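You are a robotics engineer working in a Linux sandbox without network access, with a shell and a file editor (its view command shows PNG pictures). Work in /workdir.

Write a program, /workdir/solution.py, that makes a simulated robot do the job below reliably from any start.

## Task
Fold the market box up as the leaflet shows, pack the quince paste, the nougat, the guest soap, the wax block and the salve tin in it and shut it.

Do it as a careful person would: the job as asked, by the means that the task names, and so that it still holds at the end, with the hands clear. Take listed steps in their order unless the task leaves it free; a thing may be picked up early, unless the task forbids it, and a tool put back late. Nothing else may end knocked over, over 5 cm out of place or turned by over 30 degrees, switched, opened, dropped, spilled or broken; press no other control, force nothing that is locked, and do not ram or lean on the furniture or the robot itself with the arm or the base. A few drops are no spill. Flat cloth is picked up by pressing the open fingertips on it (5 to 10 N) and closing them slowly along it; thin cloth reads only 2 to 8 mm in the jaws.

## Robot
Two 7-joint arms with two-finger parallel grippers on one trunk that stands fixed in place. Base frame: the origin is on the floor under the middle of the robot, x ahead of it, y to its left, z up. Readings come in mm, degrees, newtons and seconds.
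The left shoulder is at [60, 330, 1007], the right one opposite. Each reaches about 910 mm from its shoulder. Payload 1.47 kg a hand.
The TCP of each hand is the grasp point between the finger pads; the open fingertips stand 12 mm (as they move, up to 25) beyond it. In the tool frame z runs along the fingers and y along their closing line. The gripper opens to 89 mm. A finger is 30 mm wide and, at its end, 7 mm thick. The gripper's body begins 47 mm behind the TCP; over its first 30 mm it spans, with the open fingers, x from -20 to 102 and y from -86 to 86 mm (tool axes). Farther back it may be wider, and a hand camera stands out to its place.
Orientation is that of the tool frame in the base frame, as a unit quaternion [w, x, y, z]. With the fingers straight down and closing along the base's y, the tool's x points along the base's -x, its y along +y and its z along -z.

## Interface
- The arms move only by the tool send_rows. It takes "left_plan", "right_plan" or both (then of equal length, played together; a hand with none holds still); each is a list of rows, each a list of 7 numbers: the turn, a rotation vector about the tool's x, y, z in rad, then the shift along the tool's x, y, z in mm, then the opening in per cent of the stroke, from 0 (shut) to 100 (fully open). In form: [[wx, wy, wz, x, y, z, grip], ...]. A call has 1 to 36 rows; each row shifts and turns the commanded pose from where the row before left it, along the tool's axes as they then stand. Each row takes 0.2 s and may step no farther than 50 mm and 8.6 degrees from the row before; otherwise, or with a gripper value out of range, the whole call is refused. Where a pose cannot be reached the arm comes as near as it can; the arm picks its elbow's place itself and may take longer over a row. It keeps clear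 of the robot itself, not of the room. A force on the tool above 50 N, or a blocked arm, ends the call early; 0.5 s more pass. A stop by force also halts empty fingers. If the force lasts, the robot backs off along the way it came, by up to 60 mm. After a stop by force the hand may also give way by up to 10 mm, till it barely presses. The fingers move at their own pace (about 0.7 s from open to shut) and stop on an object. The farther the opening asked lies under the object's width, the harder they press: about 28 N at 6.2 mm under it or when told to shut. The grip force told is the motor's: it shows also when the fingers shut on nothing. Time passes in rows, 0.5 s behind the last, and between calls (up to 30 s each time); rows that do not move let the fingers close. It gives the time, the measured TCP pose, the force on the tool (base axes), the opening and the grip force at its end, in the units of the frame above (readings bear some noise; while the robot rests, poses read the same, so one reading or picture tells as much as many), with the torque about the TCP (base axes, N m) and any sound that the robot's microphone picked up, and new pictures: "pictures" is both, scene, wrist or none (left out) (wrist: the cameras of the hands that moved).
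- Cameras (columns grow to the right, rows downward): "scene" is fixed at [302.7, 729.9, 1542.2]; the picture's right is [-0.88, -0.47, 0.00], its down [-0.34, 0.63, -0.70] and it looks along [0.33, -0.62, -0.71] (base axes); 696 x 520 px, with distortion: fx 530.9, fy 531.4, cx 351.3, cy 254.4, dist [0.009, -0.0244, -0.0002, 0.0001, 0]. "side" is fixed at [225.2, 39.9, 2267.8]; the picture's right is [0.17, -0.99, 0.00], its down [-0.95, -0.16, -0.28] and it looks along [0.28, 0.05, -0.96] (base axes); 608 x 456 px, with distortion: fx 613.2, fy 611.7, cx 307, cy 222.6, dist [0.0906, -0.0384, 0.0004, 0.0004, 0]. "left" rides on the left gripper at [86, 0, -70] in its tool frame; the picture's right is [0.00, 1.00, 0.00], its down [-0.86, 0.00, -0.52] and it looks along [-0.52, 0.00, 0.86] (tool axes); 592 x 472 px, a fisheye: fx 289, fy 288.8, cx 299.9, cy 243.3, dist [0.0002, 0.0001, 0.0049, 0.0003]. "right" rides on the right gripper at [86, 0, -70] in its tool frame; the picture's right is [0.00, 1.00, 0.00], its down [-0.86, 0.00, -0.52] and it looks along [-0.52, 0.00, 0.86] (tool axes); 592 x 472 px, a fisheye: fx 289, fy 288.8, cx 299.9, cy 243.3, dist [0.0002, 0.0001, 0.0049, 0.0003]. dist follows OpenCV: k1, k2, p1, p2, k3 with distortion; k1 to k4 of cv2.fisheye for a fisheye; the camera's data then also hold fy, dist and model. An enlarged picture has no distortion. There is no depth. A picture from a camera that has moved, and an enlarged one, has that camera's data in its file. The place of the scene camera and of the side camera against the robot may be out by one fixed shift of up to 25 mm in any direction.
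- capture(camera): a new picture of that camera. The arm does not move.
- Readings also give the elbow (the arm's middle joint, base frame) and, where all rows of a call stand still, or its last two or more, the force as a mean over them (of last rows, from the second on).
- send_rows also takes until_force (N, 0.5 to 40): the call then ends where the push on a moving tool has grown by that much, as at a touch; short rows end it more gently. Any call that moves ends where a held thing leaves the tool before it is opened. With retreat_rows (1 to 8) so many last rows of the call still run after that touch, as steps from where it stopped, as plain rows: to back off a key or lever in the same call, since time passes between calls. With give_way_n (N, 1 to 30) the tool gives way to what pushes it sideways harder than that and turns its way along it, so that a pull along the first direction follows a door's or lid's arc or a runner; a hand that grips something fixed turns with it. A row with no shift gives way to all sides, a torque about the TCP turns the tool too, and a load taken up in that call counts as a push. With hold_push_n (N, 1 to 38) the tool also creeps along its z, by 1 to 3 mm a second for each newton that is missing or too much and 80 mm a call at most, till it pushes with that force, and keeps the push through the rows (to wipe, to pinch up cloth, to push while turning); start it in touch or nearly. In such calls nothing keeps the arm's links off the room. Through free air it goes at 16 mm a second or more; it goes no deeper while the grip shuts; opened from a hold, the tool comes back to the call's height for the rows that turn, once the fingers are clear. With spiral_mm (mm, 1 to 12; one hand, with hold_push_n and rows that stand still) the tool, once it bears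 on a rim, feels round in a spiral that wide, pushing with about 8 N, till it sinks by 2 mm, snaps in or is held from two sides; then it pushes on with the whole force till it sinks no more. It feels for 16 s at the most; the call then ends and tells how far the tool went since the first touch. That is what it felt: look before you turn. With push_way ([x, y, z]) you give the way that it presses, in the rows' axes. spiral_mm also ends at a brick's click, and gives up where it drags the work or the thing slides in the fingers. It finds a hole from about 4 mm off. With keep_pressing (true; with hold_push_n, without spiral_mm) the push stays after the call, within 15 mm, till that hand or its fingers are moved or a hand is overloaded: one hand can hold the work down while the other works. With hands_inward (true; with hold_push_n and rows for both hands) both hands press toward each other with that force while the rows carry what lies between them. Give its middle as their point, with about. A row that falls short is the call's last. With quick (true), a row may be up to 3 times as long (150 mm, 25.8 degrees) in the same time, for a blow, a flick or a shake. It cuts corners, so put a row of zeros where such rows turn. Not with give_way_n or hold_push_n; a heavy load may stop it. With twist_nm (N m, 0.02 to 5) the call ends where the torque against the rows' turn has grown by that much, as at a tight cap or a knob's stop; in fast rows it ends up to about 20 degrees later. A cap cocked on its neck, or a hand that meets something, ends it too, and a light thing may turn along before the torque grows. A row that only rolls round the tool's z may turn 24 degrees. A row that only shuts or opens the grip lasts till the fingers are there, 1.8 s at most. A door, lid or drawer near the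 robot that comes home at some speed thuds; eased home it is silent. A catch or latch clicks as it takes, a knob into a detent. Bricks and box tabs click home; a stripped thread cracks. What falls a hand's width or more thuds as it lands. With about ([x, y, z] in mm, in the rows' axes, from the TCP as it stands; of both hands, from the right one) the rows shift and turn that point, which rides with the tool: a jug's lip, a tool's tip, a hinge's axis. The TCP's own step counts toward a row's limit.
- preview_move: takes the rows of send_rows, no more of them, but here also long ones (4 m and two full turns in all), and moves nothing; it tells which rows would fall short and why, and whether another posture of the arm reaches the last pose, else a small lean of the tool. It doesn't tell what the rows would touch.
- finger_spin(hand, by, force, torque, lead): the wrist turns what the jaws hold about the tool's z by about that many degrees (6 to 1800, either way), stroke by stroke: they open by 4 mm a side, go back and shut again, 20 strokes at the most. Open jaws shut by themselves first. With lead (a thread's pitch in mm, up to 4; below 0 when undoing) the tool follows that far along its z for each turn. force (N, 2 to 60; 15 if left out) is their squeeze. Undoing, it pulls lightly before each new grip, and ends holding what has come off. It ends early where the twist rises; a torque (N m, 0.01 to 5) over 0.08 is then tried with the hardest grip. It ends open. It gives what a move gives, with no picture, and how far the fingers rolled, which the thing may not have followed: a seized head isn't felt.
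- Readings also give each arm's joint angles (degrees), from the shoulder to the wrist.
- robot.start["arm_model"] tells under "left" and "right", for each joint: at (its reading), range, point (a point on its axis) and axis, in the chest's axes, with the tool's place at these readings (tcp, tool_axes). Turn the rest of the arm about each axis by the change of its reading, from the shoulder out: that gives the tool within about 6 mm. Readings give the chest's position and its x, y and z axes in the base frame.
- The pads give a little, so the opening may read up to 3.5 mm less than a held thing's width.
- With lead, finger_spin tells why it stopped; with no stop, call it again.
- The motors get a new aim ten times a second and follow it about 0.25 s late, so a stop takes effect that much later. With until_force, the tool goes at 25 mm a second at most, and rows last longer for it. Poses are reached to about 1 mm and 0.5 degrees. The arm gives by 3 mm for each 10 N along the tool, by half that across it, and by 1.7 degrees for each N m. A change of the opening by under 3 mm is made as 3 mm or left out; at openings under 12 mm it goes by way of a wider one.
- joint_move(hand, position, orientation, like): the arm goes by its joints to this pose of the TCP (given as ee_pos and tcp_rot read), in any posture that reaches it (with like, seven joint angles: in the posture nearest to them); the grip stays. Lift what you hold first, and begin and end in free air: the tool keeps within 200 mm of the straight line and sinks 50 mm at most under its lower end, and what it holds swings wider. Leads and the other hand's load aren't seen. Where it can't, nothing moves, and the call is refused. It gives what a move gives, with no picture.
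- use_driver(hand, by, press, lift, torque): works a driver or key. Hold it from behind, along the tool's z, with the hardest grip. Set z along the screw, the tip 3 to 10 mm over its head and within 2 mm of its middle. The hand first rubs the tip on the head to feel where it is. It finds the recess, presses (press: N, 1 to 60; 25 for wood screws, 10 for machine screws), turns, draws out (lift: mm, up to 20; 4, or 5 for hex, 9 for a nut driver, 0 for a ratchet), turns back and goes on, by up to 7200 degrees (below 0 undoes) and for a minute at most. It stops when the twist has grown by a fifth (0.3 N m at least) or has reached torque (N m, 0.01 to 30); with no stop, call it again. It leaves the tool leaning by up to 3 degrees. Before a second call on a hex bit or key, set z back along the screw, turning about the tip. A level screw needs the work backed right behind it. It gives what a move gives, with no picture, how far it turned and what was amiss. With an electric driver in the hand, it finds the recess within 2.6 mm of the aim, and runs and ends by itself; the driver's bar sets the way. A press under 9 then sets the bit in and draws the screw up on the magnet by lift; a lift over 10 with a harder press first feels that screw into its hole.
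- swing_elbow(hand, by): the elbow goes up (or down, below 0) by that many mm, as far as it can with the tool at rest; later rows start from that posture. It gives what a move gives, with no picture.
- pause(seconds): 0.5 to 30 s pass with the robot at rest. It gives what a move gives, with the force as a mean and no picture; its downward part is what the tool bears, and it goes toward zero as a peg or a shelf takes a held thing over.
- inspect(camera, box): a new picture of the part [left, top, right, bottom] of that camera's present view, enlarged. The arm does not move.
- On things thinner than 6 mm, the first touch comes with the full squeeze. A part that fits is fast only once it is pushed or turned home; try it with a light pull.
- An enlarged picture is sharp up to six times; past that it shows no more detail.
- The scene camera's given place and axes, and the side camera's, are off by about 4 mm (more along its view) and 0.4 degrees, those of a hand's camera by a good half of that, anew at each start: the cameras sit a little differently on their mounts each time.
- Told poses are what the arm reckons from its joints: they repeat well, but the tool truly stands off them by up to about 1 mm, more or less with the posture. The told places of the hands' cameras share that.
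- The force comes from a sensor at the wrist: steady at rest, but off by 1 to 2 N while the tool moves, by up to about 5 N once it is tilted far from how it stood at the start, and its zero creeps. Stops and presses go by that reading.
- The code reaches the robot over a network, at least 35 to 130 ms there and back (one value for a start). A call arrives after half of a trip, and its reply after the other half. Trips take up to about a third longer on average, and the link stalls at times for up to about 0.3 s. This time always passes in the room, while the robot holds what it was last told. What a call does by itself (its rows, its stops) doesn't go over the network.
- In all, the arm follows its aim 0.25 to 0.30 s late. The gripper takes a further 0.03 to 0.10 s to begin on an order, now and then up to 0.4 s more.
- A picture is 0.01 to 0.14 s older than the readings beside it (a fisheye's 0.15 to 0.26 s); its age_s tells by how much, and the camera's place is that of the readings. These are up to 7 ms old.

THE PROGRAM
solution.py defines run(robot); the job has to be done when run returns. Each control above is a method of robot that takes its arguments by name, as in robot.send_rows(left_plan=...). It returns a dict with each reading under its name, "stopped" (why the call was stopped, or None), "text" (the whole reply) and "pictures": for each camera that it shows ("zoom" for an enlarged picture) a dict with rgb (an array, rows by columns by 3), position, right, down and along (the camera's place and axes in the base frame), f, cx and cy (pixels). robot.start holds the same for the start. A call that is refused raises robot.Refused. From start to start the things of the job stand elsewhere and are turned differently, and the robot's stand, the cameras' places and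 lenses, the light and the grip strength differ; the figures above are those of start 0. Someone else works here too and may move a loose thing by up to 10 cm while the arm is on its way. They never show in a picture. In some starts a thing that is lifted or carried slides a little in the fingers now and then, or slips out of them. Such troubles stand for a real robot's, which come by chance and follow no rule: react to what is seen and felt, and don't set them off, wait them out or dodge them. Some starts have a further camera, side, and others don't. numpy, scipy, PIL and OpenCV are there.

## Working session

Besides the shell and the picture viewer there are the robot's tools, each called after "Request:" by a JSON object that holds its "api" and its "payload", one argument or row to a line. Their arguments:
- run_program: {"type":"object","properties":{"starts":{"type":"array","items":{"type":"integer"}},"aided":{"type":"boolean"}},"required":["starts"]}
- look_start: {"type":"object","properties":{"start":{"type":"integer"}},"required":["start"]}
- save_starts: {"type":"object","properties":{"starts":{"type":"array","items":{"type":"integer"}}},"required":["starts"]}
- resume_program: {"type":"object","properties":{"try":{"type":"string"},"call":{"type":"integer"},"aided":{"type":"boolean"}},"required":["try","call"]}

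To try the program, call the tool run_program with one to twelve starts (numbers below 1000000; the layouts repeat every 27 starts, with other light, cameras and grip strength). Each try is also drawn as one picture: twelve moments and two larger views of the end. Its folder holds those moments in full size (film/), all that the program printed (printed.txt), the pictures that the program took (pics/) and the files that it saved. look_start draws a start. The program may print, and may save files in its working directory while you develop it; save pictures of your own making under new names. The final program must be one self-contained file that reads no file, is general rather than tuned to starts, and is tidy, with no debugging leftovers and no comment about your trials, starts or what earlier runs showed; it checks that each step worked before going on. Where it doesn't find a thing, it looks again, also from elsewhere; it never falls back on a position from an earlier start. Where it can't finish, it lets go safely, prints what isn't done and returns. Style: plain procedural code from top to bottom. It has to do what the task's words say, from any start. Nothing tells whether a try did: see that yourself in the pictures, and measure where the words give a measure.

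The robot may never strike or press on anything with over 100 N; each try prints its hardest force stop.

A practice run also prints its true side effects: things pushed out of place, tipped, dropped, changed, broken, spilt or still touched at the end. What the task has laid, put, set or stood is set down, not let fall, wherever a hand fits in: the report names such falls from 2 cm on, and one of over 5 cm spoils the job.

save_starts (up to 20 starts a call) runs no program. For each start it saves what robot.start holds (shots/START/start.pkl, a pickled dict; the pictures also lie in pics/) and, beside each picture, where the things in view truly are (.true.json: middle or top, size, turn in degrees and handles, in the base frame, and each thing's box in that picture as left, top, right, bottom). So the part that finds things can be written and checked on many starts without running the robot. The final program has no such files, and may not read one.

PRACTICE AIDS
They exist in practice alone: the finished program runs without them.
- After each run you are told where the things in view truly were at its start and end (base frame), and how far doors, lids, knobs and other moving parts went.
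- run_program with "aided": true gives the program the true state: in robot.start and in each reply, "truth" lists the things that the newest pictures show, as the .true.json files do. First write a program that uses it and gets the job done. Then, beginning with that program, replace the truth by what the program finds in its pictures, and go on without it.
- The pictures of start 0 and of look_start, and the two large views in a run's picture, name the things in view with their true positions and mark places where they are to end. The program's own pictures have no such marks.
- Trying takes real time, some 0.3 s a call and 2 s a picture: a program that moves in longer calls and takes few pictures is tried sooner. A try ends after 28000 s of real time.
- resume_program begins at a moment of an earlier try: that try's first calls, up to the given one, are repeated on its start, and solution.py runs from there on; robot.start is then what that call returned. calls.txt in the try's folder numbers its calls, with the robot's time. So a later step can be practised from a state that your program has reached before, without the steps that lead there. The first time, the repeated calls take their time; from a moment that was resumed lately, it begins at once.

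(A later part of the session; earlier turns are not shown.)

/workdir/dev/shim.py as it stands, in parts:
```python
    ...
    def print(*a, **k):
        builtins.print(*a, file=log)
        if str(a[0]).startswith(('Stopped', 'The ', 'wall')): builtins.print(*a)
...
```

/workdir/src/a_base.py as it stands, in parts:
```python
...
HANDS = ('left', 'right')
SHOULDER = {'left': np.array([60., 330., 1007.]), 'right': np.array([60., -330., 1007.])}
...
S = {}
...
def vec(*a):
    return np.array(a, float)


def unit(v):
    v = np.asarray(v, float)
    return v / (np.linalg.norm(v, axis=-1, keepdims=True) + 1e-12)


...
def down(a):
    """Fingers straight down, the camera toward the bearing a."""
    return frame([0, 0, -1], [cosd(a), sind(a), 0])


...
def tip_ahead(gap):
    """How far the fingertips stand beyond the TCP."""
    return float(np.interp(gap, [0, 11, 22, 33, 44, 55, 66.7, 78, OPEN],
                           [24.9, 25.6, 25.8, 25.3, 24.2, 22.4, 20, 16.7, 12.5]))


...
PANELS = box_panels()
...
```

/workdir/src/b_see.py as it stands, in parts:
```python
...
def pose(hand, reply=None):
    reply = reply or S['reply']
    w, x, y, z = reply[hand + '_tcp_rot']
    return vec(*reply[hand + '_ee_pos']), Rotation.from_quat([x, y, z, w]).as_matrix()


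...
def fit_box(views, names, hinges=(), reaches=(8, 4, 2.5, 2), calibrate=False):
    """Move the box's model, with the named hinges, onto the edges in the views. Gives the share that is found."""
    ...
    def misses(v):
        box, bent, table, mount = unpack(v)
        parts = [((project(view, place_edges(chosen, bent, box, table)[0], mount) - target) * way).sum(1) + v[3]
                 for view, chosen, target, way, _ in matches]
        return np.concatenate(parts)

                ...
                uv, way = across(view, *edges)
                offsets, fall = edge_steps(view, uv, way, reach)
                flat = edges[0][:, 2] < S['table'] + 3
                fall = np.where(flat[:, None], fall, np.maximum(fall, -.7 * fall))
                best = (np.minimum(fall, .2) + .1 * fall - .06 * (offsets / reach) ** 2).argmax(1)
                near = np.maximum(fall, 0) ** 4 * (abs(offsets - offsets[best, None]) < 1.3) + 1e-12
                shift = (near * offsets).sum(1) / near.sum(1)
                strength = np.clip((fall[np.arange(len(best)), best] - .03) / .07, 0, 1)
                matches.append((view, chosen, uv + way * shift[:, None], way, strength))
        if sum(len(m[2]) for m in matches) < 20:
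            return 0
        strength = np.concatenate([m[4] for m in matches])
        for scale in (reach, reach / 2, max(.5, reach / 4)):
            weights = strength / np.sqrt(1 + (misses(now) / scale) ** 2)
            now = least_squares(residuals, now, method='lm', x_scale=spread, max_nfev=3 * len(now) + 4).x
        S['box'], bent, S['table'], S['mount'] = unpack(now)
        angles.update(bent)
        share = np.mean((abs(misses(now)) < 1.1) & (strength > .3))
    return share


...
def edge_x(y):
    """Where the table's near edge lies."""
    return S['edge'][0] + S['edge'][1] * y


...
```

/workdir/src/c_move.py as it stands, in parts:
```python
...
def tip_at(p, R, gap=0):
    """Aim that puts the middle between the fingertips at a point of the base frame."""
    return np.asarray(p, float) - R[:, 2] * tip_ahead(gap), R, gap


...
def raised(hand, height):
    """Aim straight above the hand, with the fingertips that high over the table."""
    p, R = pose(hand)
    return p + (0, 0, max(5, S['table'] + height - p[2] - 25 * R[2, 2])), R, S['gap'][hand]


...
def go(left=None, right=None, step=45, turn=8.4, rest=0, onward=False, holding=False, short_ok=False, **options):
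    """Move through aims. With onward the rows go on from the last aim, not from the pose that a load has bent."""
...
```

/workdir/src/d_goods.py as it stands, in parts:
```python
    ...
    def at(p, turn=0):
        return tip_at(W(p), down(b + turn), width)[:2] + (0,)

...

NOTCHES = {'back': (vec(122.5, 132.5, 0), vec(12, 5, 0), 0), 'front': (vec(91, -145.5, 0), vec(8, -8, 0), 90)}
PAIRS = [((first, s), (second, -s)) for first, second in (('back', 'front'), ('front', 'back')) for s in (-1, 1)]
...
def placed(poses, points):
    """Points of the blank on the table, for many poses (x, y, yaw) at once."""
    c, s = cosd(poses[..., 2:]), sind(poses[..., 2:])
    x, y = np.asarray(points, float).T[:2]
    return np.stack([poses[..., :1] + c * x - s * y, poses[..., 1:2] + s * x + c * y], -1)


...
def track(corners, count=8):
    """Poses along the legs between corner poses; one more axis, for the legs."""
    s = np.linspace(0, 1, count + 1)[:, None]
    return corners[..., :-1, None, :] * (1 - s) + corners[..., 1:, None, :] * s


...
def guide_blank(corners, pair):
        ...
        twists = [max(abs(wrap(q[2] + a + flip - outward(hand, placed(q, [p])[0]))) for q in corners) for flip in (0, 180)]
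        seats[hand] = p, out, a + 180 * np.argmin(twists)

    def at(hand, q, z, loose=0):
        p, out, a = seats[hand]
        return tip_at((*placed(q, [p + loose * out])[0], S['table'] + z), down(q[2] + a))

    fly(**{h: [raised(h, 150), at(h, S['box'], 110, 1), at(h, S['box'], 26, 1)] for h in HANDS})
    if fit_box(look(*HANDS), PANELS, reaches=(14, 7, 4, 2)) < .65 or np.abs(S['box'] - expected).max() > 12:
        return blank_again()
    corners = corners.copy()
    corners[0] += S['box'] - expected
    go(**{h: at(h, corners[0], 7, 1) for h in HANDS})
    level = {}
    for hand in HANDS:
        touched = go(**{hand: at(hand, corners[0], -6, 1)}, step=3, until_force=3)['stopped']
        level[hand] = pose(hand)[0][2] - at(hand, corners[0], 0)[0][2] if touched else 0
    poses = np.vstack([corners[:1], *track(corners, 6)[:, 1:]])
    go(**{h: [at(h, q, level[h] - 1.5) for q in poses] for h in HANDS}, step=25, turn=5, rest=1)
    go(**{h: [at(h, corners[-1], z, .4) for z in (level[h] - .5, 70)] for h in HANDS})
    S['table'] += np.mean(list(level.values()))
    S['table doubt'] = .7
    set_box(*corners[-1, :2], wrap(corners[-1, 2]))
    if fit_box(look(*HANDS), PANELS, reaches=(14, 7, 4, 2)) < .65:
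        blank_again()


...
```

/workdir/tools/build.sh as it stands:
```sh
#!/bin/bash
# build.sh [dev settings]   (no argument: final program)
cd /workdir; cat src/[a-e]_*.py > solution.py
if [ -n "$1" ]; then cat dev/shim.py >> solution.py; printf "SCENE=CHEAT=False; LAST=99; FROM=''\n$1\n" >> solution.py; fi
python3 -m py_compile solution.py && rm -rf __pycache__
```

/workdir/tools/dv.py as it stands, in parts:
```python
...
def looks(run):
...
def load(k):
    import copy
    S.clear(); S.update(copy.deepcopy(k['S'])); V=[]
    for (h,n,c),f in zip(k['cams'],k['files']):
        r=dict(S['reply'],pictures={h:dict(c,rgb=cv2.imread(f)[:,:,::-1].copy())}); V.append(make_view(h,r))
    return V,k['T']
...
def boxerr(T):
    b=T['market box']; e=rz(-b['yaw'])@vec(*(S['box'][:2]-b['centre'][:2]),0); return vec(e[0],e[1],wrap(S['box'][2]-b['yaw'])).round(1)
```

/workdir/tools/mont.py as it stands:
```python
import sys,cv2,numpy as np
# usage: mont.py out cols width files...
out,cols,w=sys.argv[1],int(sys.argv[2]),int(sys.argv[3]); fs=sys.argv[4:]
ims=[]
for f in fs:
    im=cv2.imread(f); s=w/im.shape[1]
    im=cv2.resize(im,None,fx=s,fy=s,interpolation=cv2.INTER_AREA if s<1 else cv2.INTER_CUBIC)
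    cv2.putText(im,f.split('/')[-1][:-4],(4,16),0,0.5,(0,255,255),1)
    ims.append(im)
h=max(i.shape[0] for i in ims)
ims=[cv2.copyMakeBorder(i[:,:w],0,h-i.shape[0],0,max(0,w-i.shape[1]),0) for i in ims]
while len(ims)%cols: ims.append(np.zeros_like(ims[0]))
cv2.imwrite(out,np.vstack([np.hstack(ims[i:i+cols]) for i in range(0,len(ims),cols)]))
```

View /workdir/view/a.png

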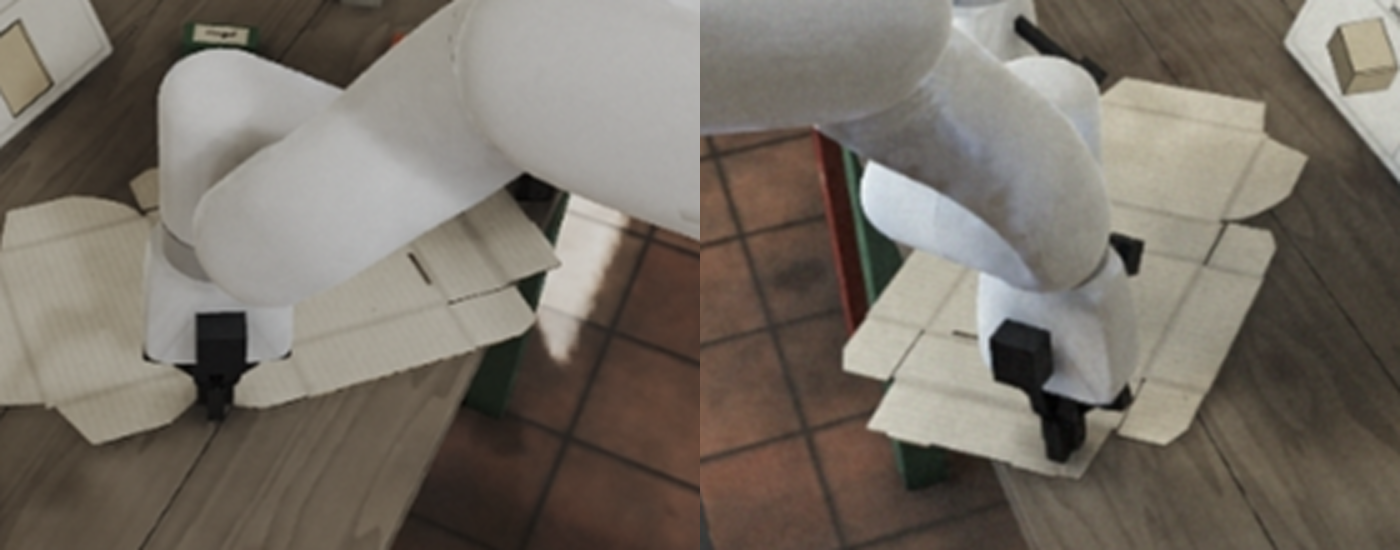

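```bash
cd /workdir; python3 - <<'E'
p='/workdir/src/d_goods.py'; s=open(p).read()
s=s.replace("NOTCHES = {'back': (vec(122.5, 132.5, 0), vec(12, 5, 0), 0), 'front': (vec(91, -145.5, 0), vec(8, -8, 0), 90)}",
"NOTCHES = {'back': (vec(126, 134, 0), vec(10, 4, 0), 0), 'front': (vec(93, -147.5, 0), vec(6, -6, 0), 90)}")
s=s.replace("""        return tip_at((*placed(q, [p + loose * out])[0], S['table'] + z), down(q[2] + a))
""","""        x, y = placed(q, [p + loose * out])[0]
        sag = np.clip((edge_x(y) - x - 22) / 3, 0, 7) * (z < 5)
        return tip_at((x, y, S['table'] + z - sag), down(q[2] + a))
""")
s=s.replace("""    level = {}
    for hand in HANDS:
        touched = go(**{hand: at(hand, corners[0], -6, 1)}, step=3, until_force=3)['stopped']
        level[hand] = pose(hand)[0][2] - at(hand, corners[0], 0)[0][2] if touched else 0
    poses = np.vstack([corners[:1], *track(corners, 6)[:, 1:]])
    go(**{h: [at(h, q, level[h] - 1.5) for q in poses] for h in HANDS}, step=25, turn=5, rest=1)
    go(**{h: [at(h, corners[-1], z, .4) for z in (level[h] - .5, 70)] for h in HANDS})
    S['table'] += np.mean(list(level.values()))
    S['table doubt'] = .7
""","""    touches = {}
    for hand in HANDS:
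        if go(**{hand: at(hand, corners[0], -6, 1)}, step=3, until_force=4)['stopped']:
            touches[hand] = pose(hand)[0][2] - tip_ahead(0)
    if touches:
        S['table'], S['table doubt'] = np.mean(list(touches.values())) + .4, .7
    level = {hand: touches.get(hand, S['table']) - S['table'] - 2 for hand in HANDS}
    poses = np.vstack([corners[:1], *track(corners, 6)[:, 1:]])
    go(**{h: [at(h, q, level[h]) for q in poses] for h in HANDS}, step=22, turn=4.5, rest=1)
    go(**{h: [at(h, corners[-1], z, .3) for z in (level[h] + 2, 70)] for h in HANDS})
""")
open(p,'w').write(s)
p='/workdir/src/b_see.py'; s=open(p).read()
s=s.replace("""                matches.append((view, chosen, uv + way * shift[:, None], way, strength))
""","""                near = np.maximum(view['f'] * 1.4 / np.linalg.norm(edges[0] - view['position'], axis=1), 1.2)
                matches.append((view, chosen, uv + way * shift[:, None], way, strength, near))
""")
s=s.replace("for view, chosen, target, way, _ in matches]","for view, chosen, target, way, *_ in matches]")
s=s.replace("share = np.mean((abs(misses(now)) < 1.1) & (strength > .3))","share = np.mean((abs(misses(now)) < np.concatenate([m[5] for m in matches])) & (strength > .3))")
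open(p,'w').write(s)
E
cat > tools/t5.py <<'E'
exec(open('/workdir/tools/dv.py').read())
for run in sys.argv[1:]:
    for i,k in enumerate(looks(run)):
        if k['by'][0]!='guide_blank': continue
        o=''
        for m,re_ in ((1,(14,7,4,2)),(1,(18,9,5,4)),(0,(18,9,5,4))):
            V,T=load(k)
            if not m: S['mount']={h:np.zeros(6) for h in HANDS}
            o+='  %.2f %s'%(fit_box(V,PANELS,reaches=re_),boxerr(T))
        print(run,i,o)
E
python3 tools/t5.py 038_start0 038_start11 038_start12 | awk 'NR<8 || NR%2==0'; grep -A9 "^#7 " runs/038_start12/log.txt | cut -c1-170
```

```text
038_start0 4   0.96 [ 0.6  0.4 -0.3]  0.88 [ 0.6  0.4 -0.3]  0.86 [-0.9  1.2 -0.5]
038_start11 2   0.92 [-0.1  1.9  0.3]  0.86 [-0.2  1.9  0.3]  0.86 [-0.4  1.9  0.4]
038_start11 5   0.88 [0.  1.6 0.3]  0.82 [-0.   1.5  0.3]  0.86 [-0.3  1.6  0.3]
038_start11 8   0.90 [0.2 1.9 0.3]  0.84 [0.2 1.9 0.3]  0.86 [-0.3  1.9  0.3]
038_start11 11   0.95 [-0.1  1.7  0.4]  0.89 [-0.1  1.8  0.4]  0.86 [-0.4  1.6  0.4]
038_start11 12   0.94 [0.9 1.5 0.2]  0.91 [0.9 1.5 0.2]  0.91 [1.  1.3 0.2]
038_start11 13   0.99 [1.  1.4 0.2]  0.91 [1.1 1.5 0.2]  0.92 [0.9 1.7 0.2]
038_start12 6   0.91 [-2.5  0.7  0.2]  0.87 [-2.5  0.7  0.2]  0.74 [-1.   1.4 -0.4]
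038_start12 12   0.80 [-2.3  0.1  0.2]  0.78 [-2.3  0.6  0.2]  0.67 [-0.7  0.9 -0.3]
038_start12 16   0.49 [-2.4  0.1 -1.6]  0.68 [-1.1 -0.1 -0.2]  0.76 [ 0.8  0.3 -0.7]
038_start12 22   0.78 [-0.6 -1.1 -0.4]  0.75 [-0.4 -0.7 -0.3]  0.75 [ 0.7 -0.9 -0.7]
038_start12 28   0.82 [-0.9 -0.8 -0.4]  0.75 [-0.8 -0.5 -0.3]  0.77 [ 0.4 -0.9 -0.7]
038_start12 32   0.30 [-26.  -55.3 -27. ]  0.22 [-27.6 -54.7 -26.8]  0.25 [-24.9 -55.5 -27.2]
038_start12 36   0.30 [-18.8 -26.4 -10.7]  0.30 [-18.5 -26.  -10.7]  0.29 [-17.  -26.5 -11.1]
038_start12 42   0.88 [0.3 1.6 0.3]  0.78 [0.2 1.4 0.4]  0.73 [ 1.  -0.5 -0.2]
038_start12 46   0.83 [-0.2 -0.1 -0.1]  0.80 [-0.2  0.  -0. ]  0.74 [ 0.8 -1.2 -0.7]
#7 18s take R[-110,-244,53] F[0,0,1] g58.1 
   see L2 no[693, -189, 17] err(0.5,1.1,0) z750 tilt0
#9 20s take R[-101,-243,25] F[0,0,0] g58.1 
#10 21s take R[-100,-244,7] F[0,0,0] g58.1 
#11 22s take R[-101,-245,7] F[0,0,0] g38.7 
#12 24s take R[-100,-245,7] F[0,0,0] g34.1 
#13 26s shift_good R[-155,-267,19] F[0,0,2] g0.0 stopped in row 4 (right hand): the held thing left the tool
#14 27s lost R[-155,-267,141] F[0,0,0] g88.9 
   see L3 no[660, -231, 6] err(0.4,1.1,-0) z750 tilt0
#16 30s take R[-233,-195,53] F[0,0,0] g88.9 
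```

```bash
cd /workdir; sed -i 's/reaches=(14, 7, 4, 2)) < .65/reaches=(18, 9, 5, 3)) < .55/' src/d_goods.py; tools/build.sh "SCENE=CHEAT=True"
```

```text
(no output)
```

Request:
{"api": "run_program", "payload": {
  "starts": [0,2,12],
  "aided": true
}}

```text
start 0: the program ran to its end; ended at 50 s after 29 calls; force stops 1, the hardest at 50 N; side effects: none; picture: runs/039_start0/film.png
truly, at the start (base frame, mm): market box middle [598.0, 13.0, 741.0], turned -31.0 degrees; quince paste middle [572.0, -224.0, 750.0], turned 167.0 degrees; market box inside top [599.0, 14.0, 742.0], turned -31.0 degrees; nougat middle [752.0, -178.0, 750.0], turned -158.0 degrees; guest soap middle [674.0, -334.0, 750.0], turned 112.0 degrees; wax block middle [673.0, 368.0, 750.0], turned 31.0 degrees; salve tin middle [662.0, 502.0, 750.0], turned 63.0 degrees; market box left side middle [503.0, 71.0, 741.0], turned to -0.0 degrees (shut 90.0, open 0.0); market box left back ear middle [553.0, 152.0, 741.0], turned to 0.0 degrees (shut 90.0, open 0.0); market box left front ear middle [452.0, -12.0, 741.0], turned to -0.0 degrees (shut 90.0, open 0.0); market box left lid wing middle [611.0, 229.0, 741.0], turned to 0.0 degrees (shut 90.0, open 0.0); market box back wall middle [648.0, 95.0, 741.0], turned to -0.0 degrees (shut 90.0, open 0.0); market box front wall middle [548.0, -69.0, 741.0], turned to -0.0 degrees (shut 90.0, open 0.0); market box lid middle [696.0, 173.0, 741.0], turned to 0.0 degrees (shut 90.0, open 0.0); market box wall top middle [533.0, -93.0, 741.0], turned to -0.0 degrees (shut 90.0, open 0.0); market box inner wall middle [519.0, -117.0, 741.0], turned to -0.0 degrees (shut 90.0, open 0.0)
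truly, at the end (base frame, mm): market box middle [560.0, 21.0, 741.0], turned -45.0 degrees; quince paste middle [572.0, -248.0, 750.0], turned -171.0 degrees; market box inside top [561.0, 22.0, 743.0], turned -45.0 degrees; nougat middle [752.0, -178.0, 750.0], turned -158.0 degrees; guest soap middle [674.0, -334.0, 750.0], turned 112.0 degrees; wax block middle [673.0, 368.0, 750.0], turned 31.0 degrees; salve tin middle [662.0, 502.0, 750.0], turned 63.0 degrees; market box left back ear middle [549.0, 168.0, 741.0], turned to -0.1 degrees (shut 90.0, open 0.0); market box left lid wing middle [623.0, 228.0, 741.0], turned to -0.1 degrees (shut 90.0, open 0.0); market box left side middle [481.0, 100.0, 741.0], turned to -0.0 degrees (shut 90.0, open 0.0); market box right front ear middle [570.0, -126.0, 741.0], turned to 0.1 degrees (shut 90.0, open 0.0); market box inner wall middle [452.0, -86.0, 741.0], turned to -0.0 degrees (shut 90.0, open 0.0); market box wall top middle [472.0, -66.0, 741.0], turned to 0.0 degrees (shut 90.0, open 0.0); market box front wall middle [492.0, -46.0, 741.0], turned to 0.0 degrees (shut 90.0, open 0.0); market box left front ear middle [413.0, 32.0, 741.0], turned to 0.0 degrees (shut 90.0, open 0.0); market box lid middle [693.0, 154.0, 741.0], turned to 0.1 degrees (shut 90.0, open 0.0)
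truly, parts that move: market box left side turns from 90 (shut) to 0 (open) degrees: -0 at the start, -0 to -0 on the way, -0 at the end; market box left back ear turns from 90 (shut) to 0 (open) degrees: 0 at the start, -0.1 to 0 on the way, -0.1 at the end; market box left front ear turns from 90 (shut) to 0 (open) degrees: -0 at the start, -0 to -0 on the way, 0 at the end; market box left lid wing turns from 90 (shut) to 0 (open) degrees: 0 at the start, -0.1 to 0.1 on the way, -0.1 at the end; market box back wall turns from 90 (shut) to 0 (open) degrees: -0 at the start, -0.1 to -0 on the way, -0.1 at the end; market box front wall turns from 90 (shut) to 0 (open) degrees: -0 at the start, -0 to -0 on the way, 0 at the end; market box lid turns from 90 (shut) to 0 (open) degrees: 0 at the start, 0 to 0.1 on the way, 0.1 at the end; market box wall top turns from 90 (shut) to 0 (open) degrees: -0 at the start, -0 to -0 on the way, 0 at the end
Stopped: stopped in row 14 (right hand): the force on the tool passed its limit at 50 N (the readings are from after the stop); the commanded pose is now the measured one. Not done: bringing the blank to the table's edge, folding up the side walls, folding in the ears, folding and locking the front wall, folding up the back wall, folding the lid's flap, folding the lid's wings, setting the box back on the table, packing the goods, shutting the box.
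wall 136 sim 50

start 2: the program ran to its end; ended at 52 s after 28 calls; force stops 1, the hardest at 50 N; side effects: none; picture: runs/039_start2/film.png
truly, at the start (base frame, mm): market box middle [583.0, 140.0, 741.0], turned 143.0 degrees; quince paste middle [482.0, -309.0, 750.0], turned 31.0 degrees; market box inside top [582.0, 139.0, 742.0], turned 143.0 degrees; nougat middle [602.0, -261.0, 750.0], turned -73.0 degrees; guest soap middle [681.0, -291.0, 750.0], turned -156.0 degrees; wax block middle [498.0, 378.0, 750.0], turned -94.0 degrees; salve tin middle [556.0, 549.0, 750.0], turned -21.0 degrees; market box lid flap middle [419.0, -80.0, 741.0], turned to 0.0 degrees (shut 90.0, open 0.0); market box right front ear middle [552.0, 284.0, 741.0], turned to -0.0 degrees (shut 90.0, open 0.0); market box left lid wing middle [550.0, -74.0, 741.0], turned to 0.0 degrees (shut 90.0, open 0.0); market box right side middle [494.0, 207.0, 741.0], turned to 0.0 degrees (shut 90.0, open 0.0); market box lid middle [471.0, -10.0, 741.0], turned to -0.0 degrees (shut 90.0, open 0.0); market box right lid wing middle [388.0, 48.0, 741.0], turned to 0.0 degrees (shut 90.0, open 0.0); market box right back ear middle [437.0, 130.0, 741.0], turned to 0.0 degrees (shut 90.0, open 0.0); market box front wall middle [641.0, 217.0, 741.0], turned to -0.0 degrees (shut 90.0, open 0.0); market box wall top middle [658.0, 239.0, 741.0], turned to -0.0 degrees (shut 90.0, open 0.0)
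truly, at the end (base frame, mm): market box middle [502.0, 97.0, 741.0], turned -146.0 degrees; quince paste middle [482.0, -309.0, 750.0], turned 31.0 degrees; market box inside top [502.0, 96.0, 743.0], turned -146.0 degrees; nougat middle [602.0, -261.0, 750.0], turned -73.0 degrees; guest soap middle [681.0, -291.0, 750.0], turned -156.0 degrees; wax block middle [498.0, 378.0, 750.0], turned -94.0 degrees; salve tin middle [556.0, 549.0, 750.0], turned -21.0 degrees; market box inner wall middle [416.0, 222.0, 741.0], turned to 0.0 degrees (shut 90.0, open 0.0); market box wall top middle [432.0, 199.0, 741.0], turned to -0.0 degrees (shut 90.0, open 0.0); market box left front ear middle [539.0, 240.0, 741.0], turned to 0.1 degrees (shut 90.0, open 0.0); market box front wall middle [448.0, 176.0, 741.0], turned to 0.0 degrees (shut 90.0, open 0.0); market box right front ear middle [355.0, 114.0, 741.0], turned to 0.0 degrees (shut 90.0, open 0.0); market box left side middle [594.0, 160.0, 741.0], turned to 0.2 degrees (shut 90.0, open 0.0); market box right lid wing middle [525.0, -118.0, 741.0], turned to -0.1 degrees (shut 90.0, open 0.0); market box right back ear middle [463.0, -45.0, 741.0], turned to -0.0 degrees (shut 90.0, open 0.0); market box lid flap middle [656.0, -130.0, 741.0], turned to 0.0 degrees (shut 90.0, open 0.0)
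truly, parts that move: market box lid flap turns from 90 (shut) to 0 (open) degrees: 0 at the start, 0 to 0 on the way, 0 at the end; market box right front ear turns from 90 (shut) to 0 (open) degrees: -0 at the start, -0 to 0.1 on the way, 0 at the end; market box left lid wing turns from 90 (shut) to 0 (open) degrees: 0 at the start, 0 to 0.1 on the way, 0.1 at the end; market box right side turns from 90 (shut) to 0 (open) degrees: 0 at the start, 0 to 0.1 on the way, -0 at the end; market box lid turns from 90 (shut) to 0 (open) degrees: -0 at the start, -0 to 0.1 on the way, 0 at the end; market box right lid wing turns from 90 (shut) to 0 (open) degrees: 0 at the start, -0.1 to 0 on the way, -0.1 at the end; market box right back ear turns from 90 (shut) to 0 (open) degrees: 0 at the start, 0 to 0.2 on the way, -0 at the end; market box front wall turns from 90 (shut) to 0 (open) degrees: -0 at the start, -0 to -0 on the way, 0 at the end
Stopped: stopped in row 18 (right hand): the force on the tool passed its limit at 50 N (the readings are from after the stop); the commanded pose is now the measured one. Not done: bringing the blank to the table's edge, folding up the side walls, folding in the ears, folding and locking the front wall, folding up the back wall, folding the lid's flap, folding the lid's wings, setting the box back on the table, packing the goods, shutting the box.
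wall 159 sim 52

start 12: the program ran to its end; ended at 56 s after 35 calls; force stops 0; side effects: none; picture: runs/039_start12/film.png
truly, at the start (base frame, mm): market box middle [653.0, 74.0, 741.0], turned 31.0 degrees; quince paste middle [563.0, -210.0, 750.0], turned 101.0 degrees; market box inside top [652.0, 75.0, 742.0], turned 31.0 degrees; nougat middle [693.0, -190.0, 750.0], turned 17.0 degrees; guest soap middle [697.0, -341.0, 750.0], turned 135.0 degrees; wax block middle [899.0, 391.0, 750.0], turned 7.0 degrees; salve tin middle [586.0, 478.0, 750.0], turned 147.0 degrees; market box left lid wing middle [467.0, 185.0, 741.0], turned to 0.0 degrees (shut 90.0, open 0.0); market box left back ear middle [508.0, 98.0, 741.0], turned to 0.0 degrees (shut 90.0, open 0.0); market box lid middle [556.0, 234.0, 741.0], turned to -0.0 degrees (shut 90.0, open 0.0); market box lid flap middle [511.0, 309.0, 741.0], turned to 0.0 degrees (shut 90.0, open 0.0); market box back wall middle [603.0, 156.0, 741.0], turned to -0.0 degrees (shut 90.0, open 0.0); market box left side middle [557.0, 16.0, 741.0], turned to 0.0 degrees (shut 90.0, open 0.0); market box left front ear middle [607.0, -67.0, 741.0], turned to -0.0 degrees (shut 90.0, open 0.0); market box right lid wing middle [641.0, 289.0, 741.0], turned to 0.0 degrees (shut 90.0, open 0.0); market box right back ear middle [699.0, 213.0, 741.0], turned to 0.0 degrees (shut 90.0, open 0.0)
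truly, at the end (base frame, mm): market box middle [584.0, 128.0, 741.0], turned -24.0 degrees; quince paste middle [553.0, -301.0, 750.0], turned 101.0 degrees; market box inside top [584.0, 129.0, 743.0], turned -24.0 degrees; nougat middle [667.0, -236.0, 750.0], turned 9.0 degrees; guest soap middle [697.0, -341.0, 750.0], turned 135.0 degrees; wax block middle [899.0, 391.0, 750.0], turned 7.0 degrees; salve tin middle [586.0, 478.0, 750.0], turned 147.0 degrees; market box left back ear middle [521.0, 260.0, 741.0], turned to 0.1 degrees (shut 90.0, open 0.0); market box left lid wing middle [568.0, 343.0, 741.0], turned to 0.0 degrees (shut 90.0, open 0.0); market box left side middle [482.0, 173.0, 741.0], turned to -0.2 degrees (shut 90.0, open 0.0); market box lid middle [660.0, 299.0, 741.0], turned to 0.1 degrees (shut 90.0, open 0.0); market box back wall middle [623.0, 216.0, 741.0], turned to -0.1 degrees (shut 90.0, open 0.0); market box lid flap middle [695.0, 379.0, 741.0], turned to 0.0 degrees (shut 90.0, open 0.0); market box left front ear middle [443.0, 84.0, 740.0], turned to -1.5 degrees (shut 90.0, open 0.0); market box right lid wing middle [754.0, 261.0, 741.0], turned to 0.0 degrees (shut 90.0, open 0.0); market box front wall middle [545.0, 40.0, 741.0], turned to 0.0 degrees (shut 90.0, open 0.0)
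truly, parts that move: market box left lid wing turns from 90 (shut) to 0 (open) degrees: 0 at the start, 0 to 0 on the way, 0 at the end; market box left back ear turns from 90 (shut) to 0 (open) degrees: 0 at the start, 0 to 0.1 on the way, 0.1 at the end; market box lid turns from 90 (shut) to 0 (open) degrees: -0 at the start, -0 to 0.1 on the way, 0.1 at the end; market box lid flap turns from 90 (shut) to 0 (open) degrees: 0 at the start, 0 to 0 on the way, 0 at the end; market box back wall turns from 90 (shut) to 0 (open) degrees: -0 at the start, -0.1 to -0 on the way, -0.1 at the end; market box left side turns from 90 (shut) to 0 (open) degrees: 0 at the start, -0.2 to 0 on the way, -0.2 at the end; market box left front ear turns from 90 (shut) to 0 (open) degrees: -0 at the start, -1.5 to -0 on the way, -1.5 at the end; market box right lid wing turns from 90 (shut) to 0 (open) degrees: 0 at the start, 0 to 0 on the way, 0 at the end
Stopped: left hand out of reach, approached as far as the arm can: row 1 (row 1: the arm is stretched; short by 12.0 mm and 0.0 degrees). Not done: bringing the blank to the table's edge, folding up the side walls, folding in the ears, folding and locking the front wall, folding up the back wall, folding the lid's flap, folding the lid's wings, setting the box back on the table, packing the goods, shutting the box.
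wall 162 sim 56
```

```bash
cd /workdir; grep -A7 "^#21" runs/039_start0/log.txt | cut -c1-150 | head -4;  grep "guide_blank" runs/039_start2/log.txt | cut -c1-150 | grep "^#\|fit"; grep "guide_blank" runs/039_start12/log.txt | cut -c1-150| grep "^#\|fit" ; ls runs/039_start0/film | tr '\n' ' '; python3 tools/mont.py view/a.png 2 800 $(ls runs/039_start0/film/0[7-9]*) $(ls runs/039_start2/film/08*)
```

```text
#21 35s guide_blank L[-135,138,7] F[0,0,0] g0.0 R[99,-153,7] F[0,0,0] g0.0 
#22 36s guide_blank L[-135,138,-1] F[0,0,0] g0.0 stopped in row 5 (left hand): touch
#23 38s guide_blank R[99,-154,0] F[0,0,0] g0.0 stopped in row 5 (right hand): touch
#24 41s guide_blank L[-125,151,-1] F[0,0,1] g0.0 R[-69,-205,0] F[0,0,0] g0.0 stops so far: 1, the hardest at 50 N | stopped in row 14 (right hand): th
#7 17s guide_blank L[97,-151,26] F[0,0,0] g0.0 R[-136,137,27] F[0,0,0] g0.0 
   fit guide_blank L2 0.93 [581.5, 137.4, 143.1] z740.5 moved [-0.8, -0.6, -0.1] err(-0.4,3.0,0.1) tilt0 
#10 19s guide_blank L[99,-154,7] F[0,0,0] g0.0 R[-135,138,6] F[0,0,0] g0.0 
#11 21s guide_blank L[99,-154,-1] F[0,0,0] g0.0 stopped in row 5 (left hand): touch
#12 23s guide_blank R[-136,138,0] F[0,0,1] g0.0 stopped in row 5 (right hand): touch
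#13 26s guide_blank L[188,17,-1] F[-1,-3,6] g0.0 R[-168,55,2] F[0,3,8] g0.0 
#14 28s guide_blank L[189,19,68] F[0,0,0] g0.0 R[-169,53,66] F[0,0,0] g0.0 
   fit guide_blank L3 0.96 [538.6, 101.6, -173.9] z740.2 moved [2.2, -3.6, -3.4] err(-0.3,2.4,0.1) tilt0 
#17 34s guide_blank L[-99,-154,25] F[0,0,0] g0.0 R[136,139,26] F[0,0,0] g0.0 
   fit guide_blank L4 0.93 [537.9, 104.2, -173.5] z740.2 moved [-0.7, 2.6, 0.4] err(0.1,-0.2,0.5) tilt0 
#20 36s guide_blank L[-99,-153,8] F[0,0,0] g0.0 R[136,138,7] F[0,0,0] g0.0 
#21 38s guide_blank L[-99,-154,-1] F[0,0,0] g0.0 stopped in row 5 (left hand): touch
#22 40s guide_blank R[136,138,0] F[0,0,0] g0.0 stopped in row 5 (right hand): touch
#23 44s guide_blank L[65,-169,2] F[1,-1,5] g0.0 R[84,187,0] F[1,0,2] g0.0 stops so far: 1, the hardest at 50 N | stopped in row 18 (right hand): the f
#20 34s guide_blank L[135,136,26] F[0,0,0] g0.0 R[-98,-154,28] F[0,0,0] g0.0 
   fit guide_blank L5 0.84 [650.8, 73.6, 31.3] z740.2 moved [-2.0, 1.3, 0.2] err(-2.1,0.8,0.3) tilt0 
#23 37s guide_blank L[136,138,7] F[0,0,0] g0.0 R[-99,-153,5] F[0,0,0] g0.0 
#24 38s guide_blank L[136,138,-1] F[0,0,0] g0.0 stopped in row 5 (left hand): touch
#25 40s guide_blank R[-99,-153,-1] F[0,0,1] g0.0 stopped in row 4 (right hand): touch
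#26 44s guide_blank L[146,44,2] F[3,1,6] g0.0 R[-210,92,-10] F[0,0,0] g0.0 
#27 46s guide_blank L[145,41,65] F[0,-1,0] g0.0 R[-212,91,70] F[0,0,0] g0.0 
   fit guide_blank L6 0.83 [582.5, 127.4, -23.8] z739.9 moved [5.6, -0.9, 4.8] err(-1.2,-1.2,0.2) tilt0 
#30 48s guide_blank L[133,121,138] F[-1,-1,-1] g0.0 R[-111,-142,151] F[0,0,0] g0.0 left hand out of reach, approached as far as the arm can: row 1 (ro
00_0s.png 01_7s.png 02_18s.png 03_18s.png 04_24s.png 05_29s.png 06_35s.png 07_41s.png 08_41s.png 09_41s.png 10_47s.png 11_50s.png 
```

View /workdir/view/a.png

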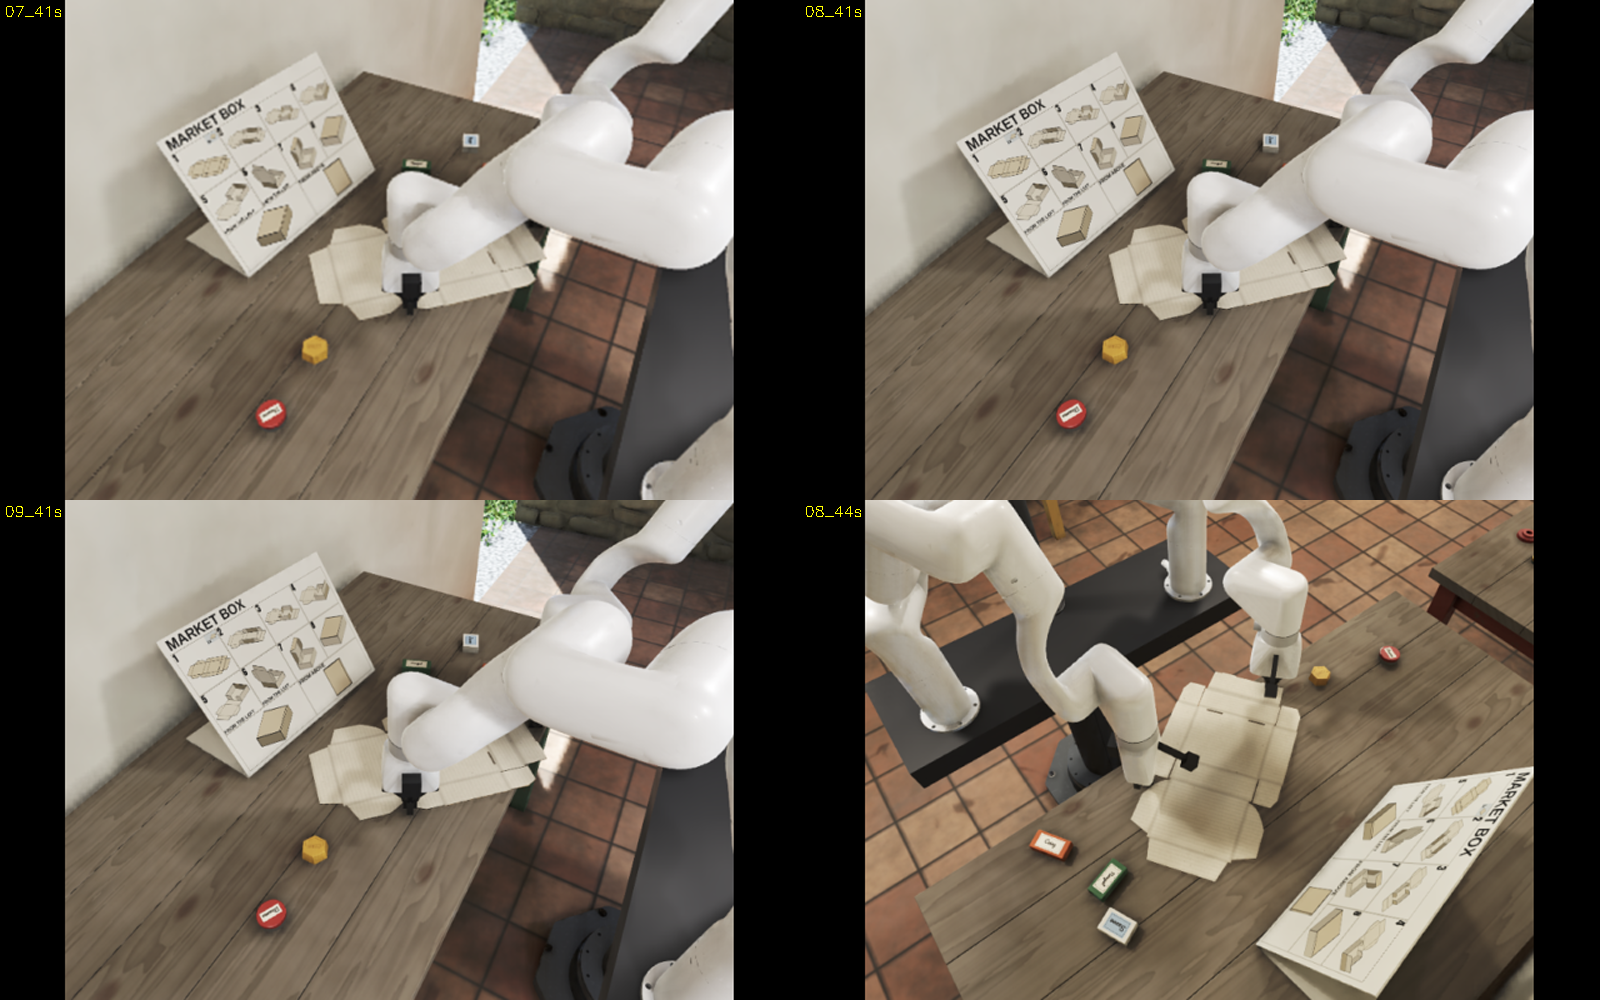

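```bash
cd /workdir; python3 - <<'E'
p='/workdir/src/d_goods.py'; s=open(p).read()
s=s.replace("for h in HANDS}, step=22, turn=4.5, rest=1)","for h in HANDS}, step=8, turn=2, rest=1)")
s=s.replace("- S['table'] - 2 for hand","- S['table'] - 1.5 for hand")
open(p,'w').write(s)
p='/workdir/src/c_move.py'; s=open(p).read()
s=s.replace('''    """Aim straight above the hand, with the fingertips that high over the table."""
    p, R = pose(hand)
    return p + (0, 0, max(5, S['table'] + height - p[2] - 25 * R[2, 2])), R, S['gap'][hand]
''','''    """Aim above the hand, with the fingertips that high over the table; a stretched arm draws in as it rises."""
    p, R = pose(hand)
    p = p + (0, 0, max(5, S['table'] + height - p[2] - 25 * R[2, 2]))
    arm = p - 247 * R[:, 2] - SHOULDER[hand]
    return p - unit(arm * (1, 1, 0)) * 1.1 * max(0, np.linalg.norm(arm) - 710), R, S['gap'][hand]
''')
open(p,'w').write(s)
E
tools/build.sh "SCENE=CHEAT=True"
```

```text
(no output)
```

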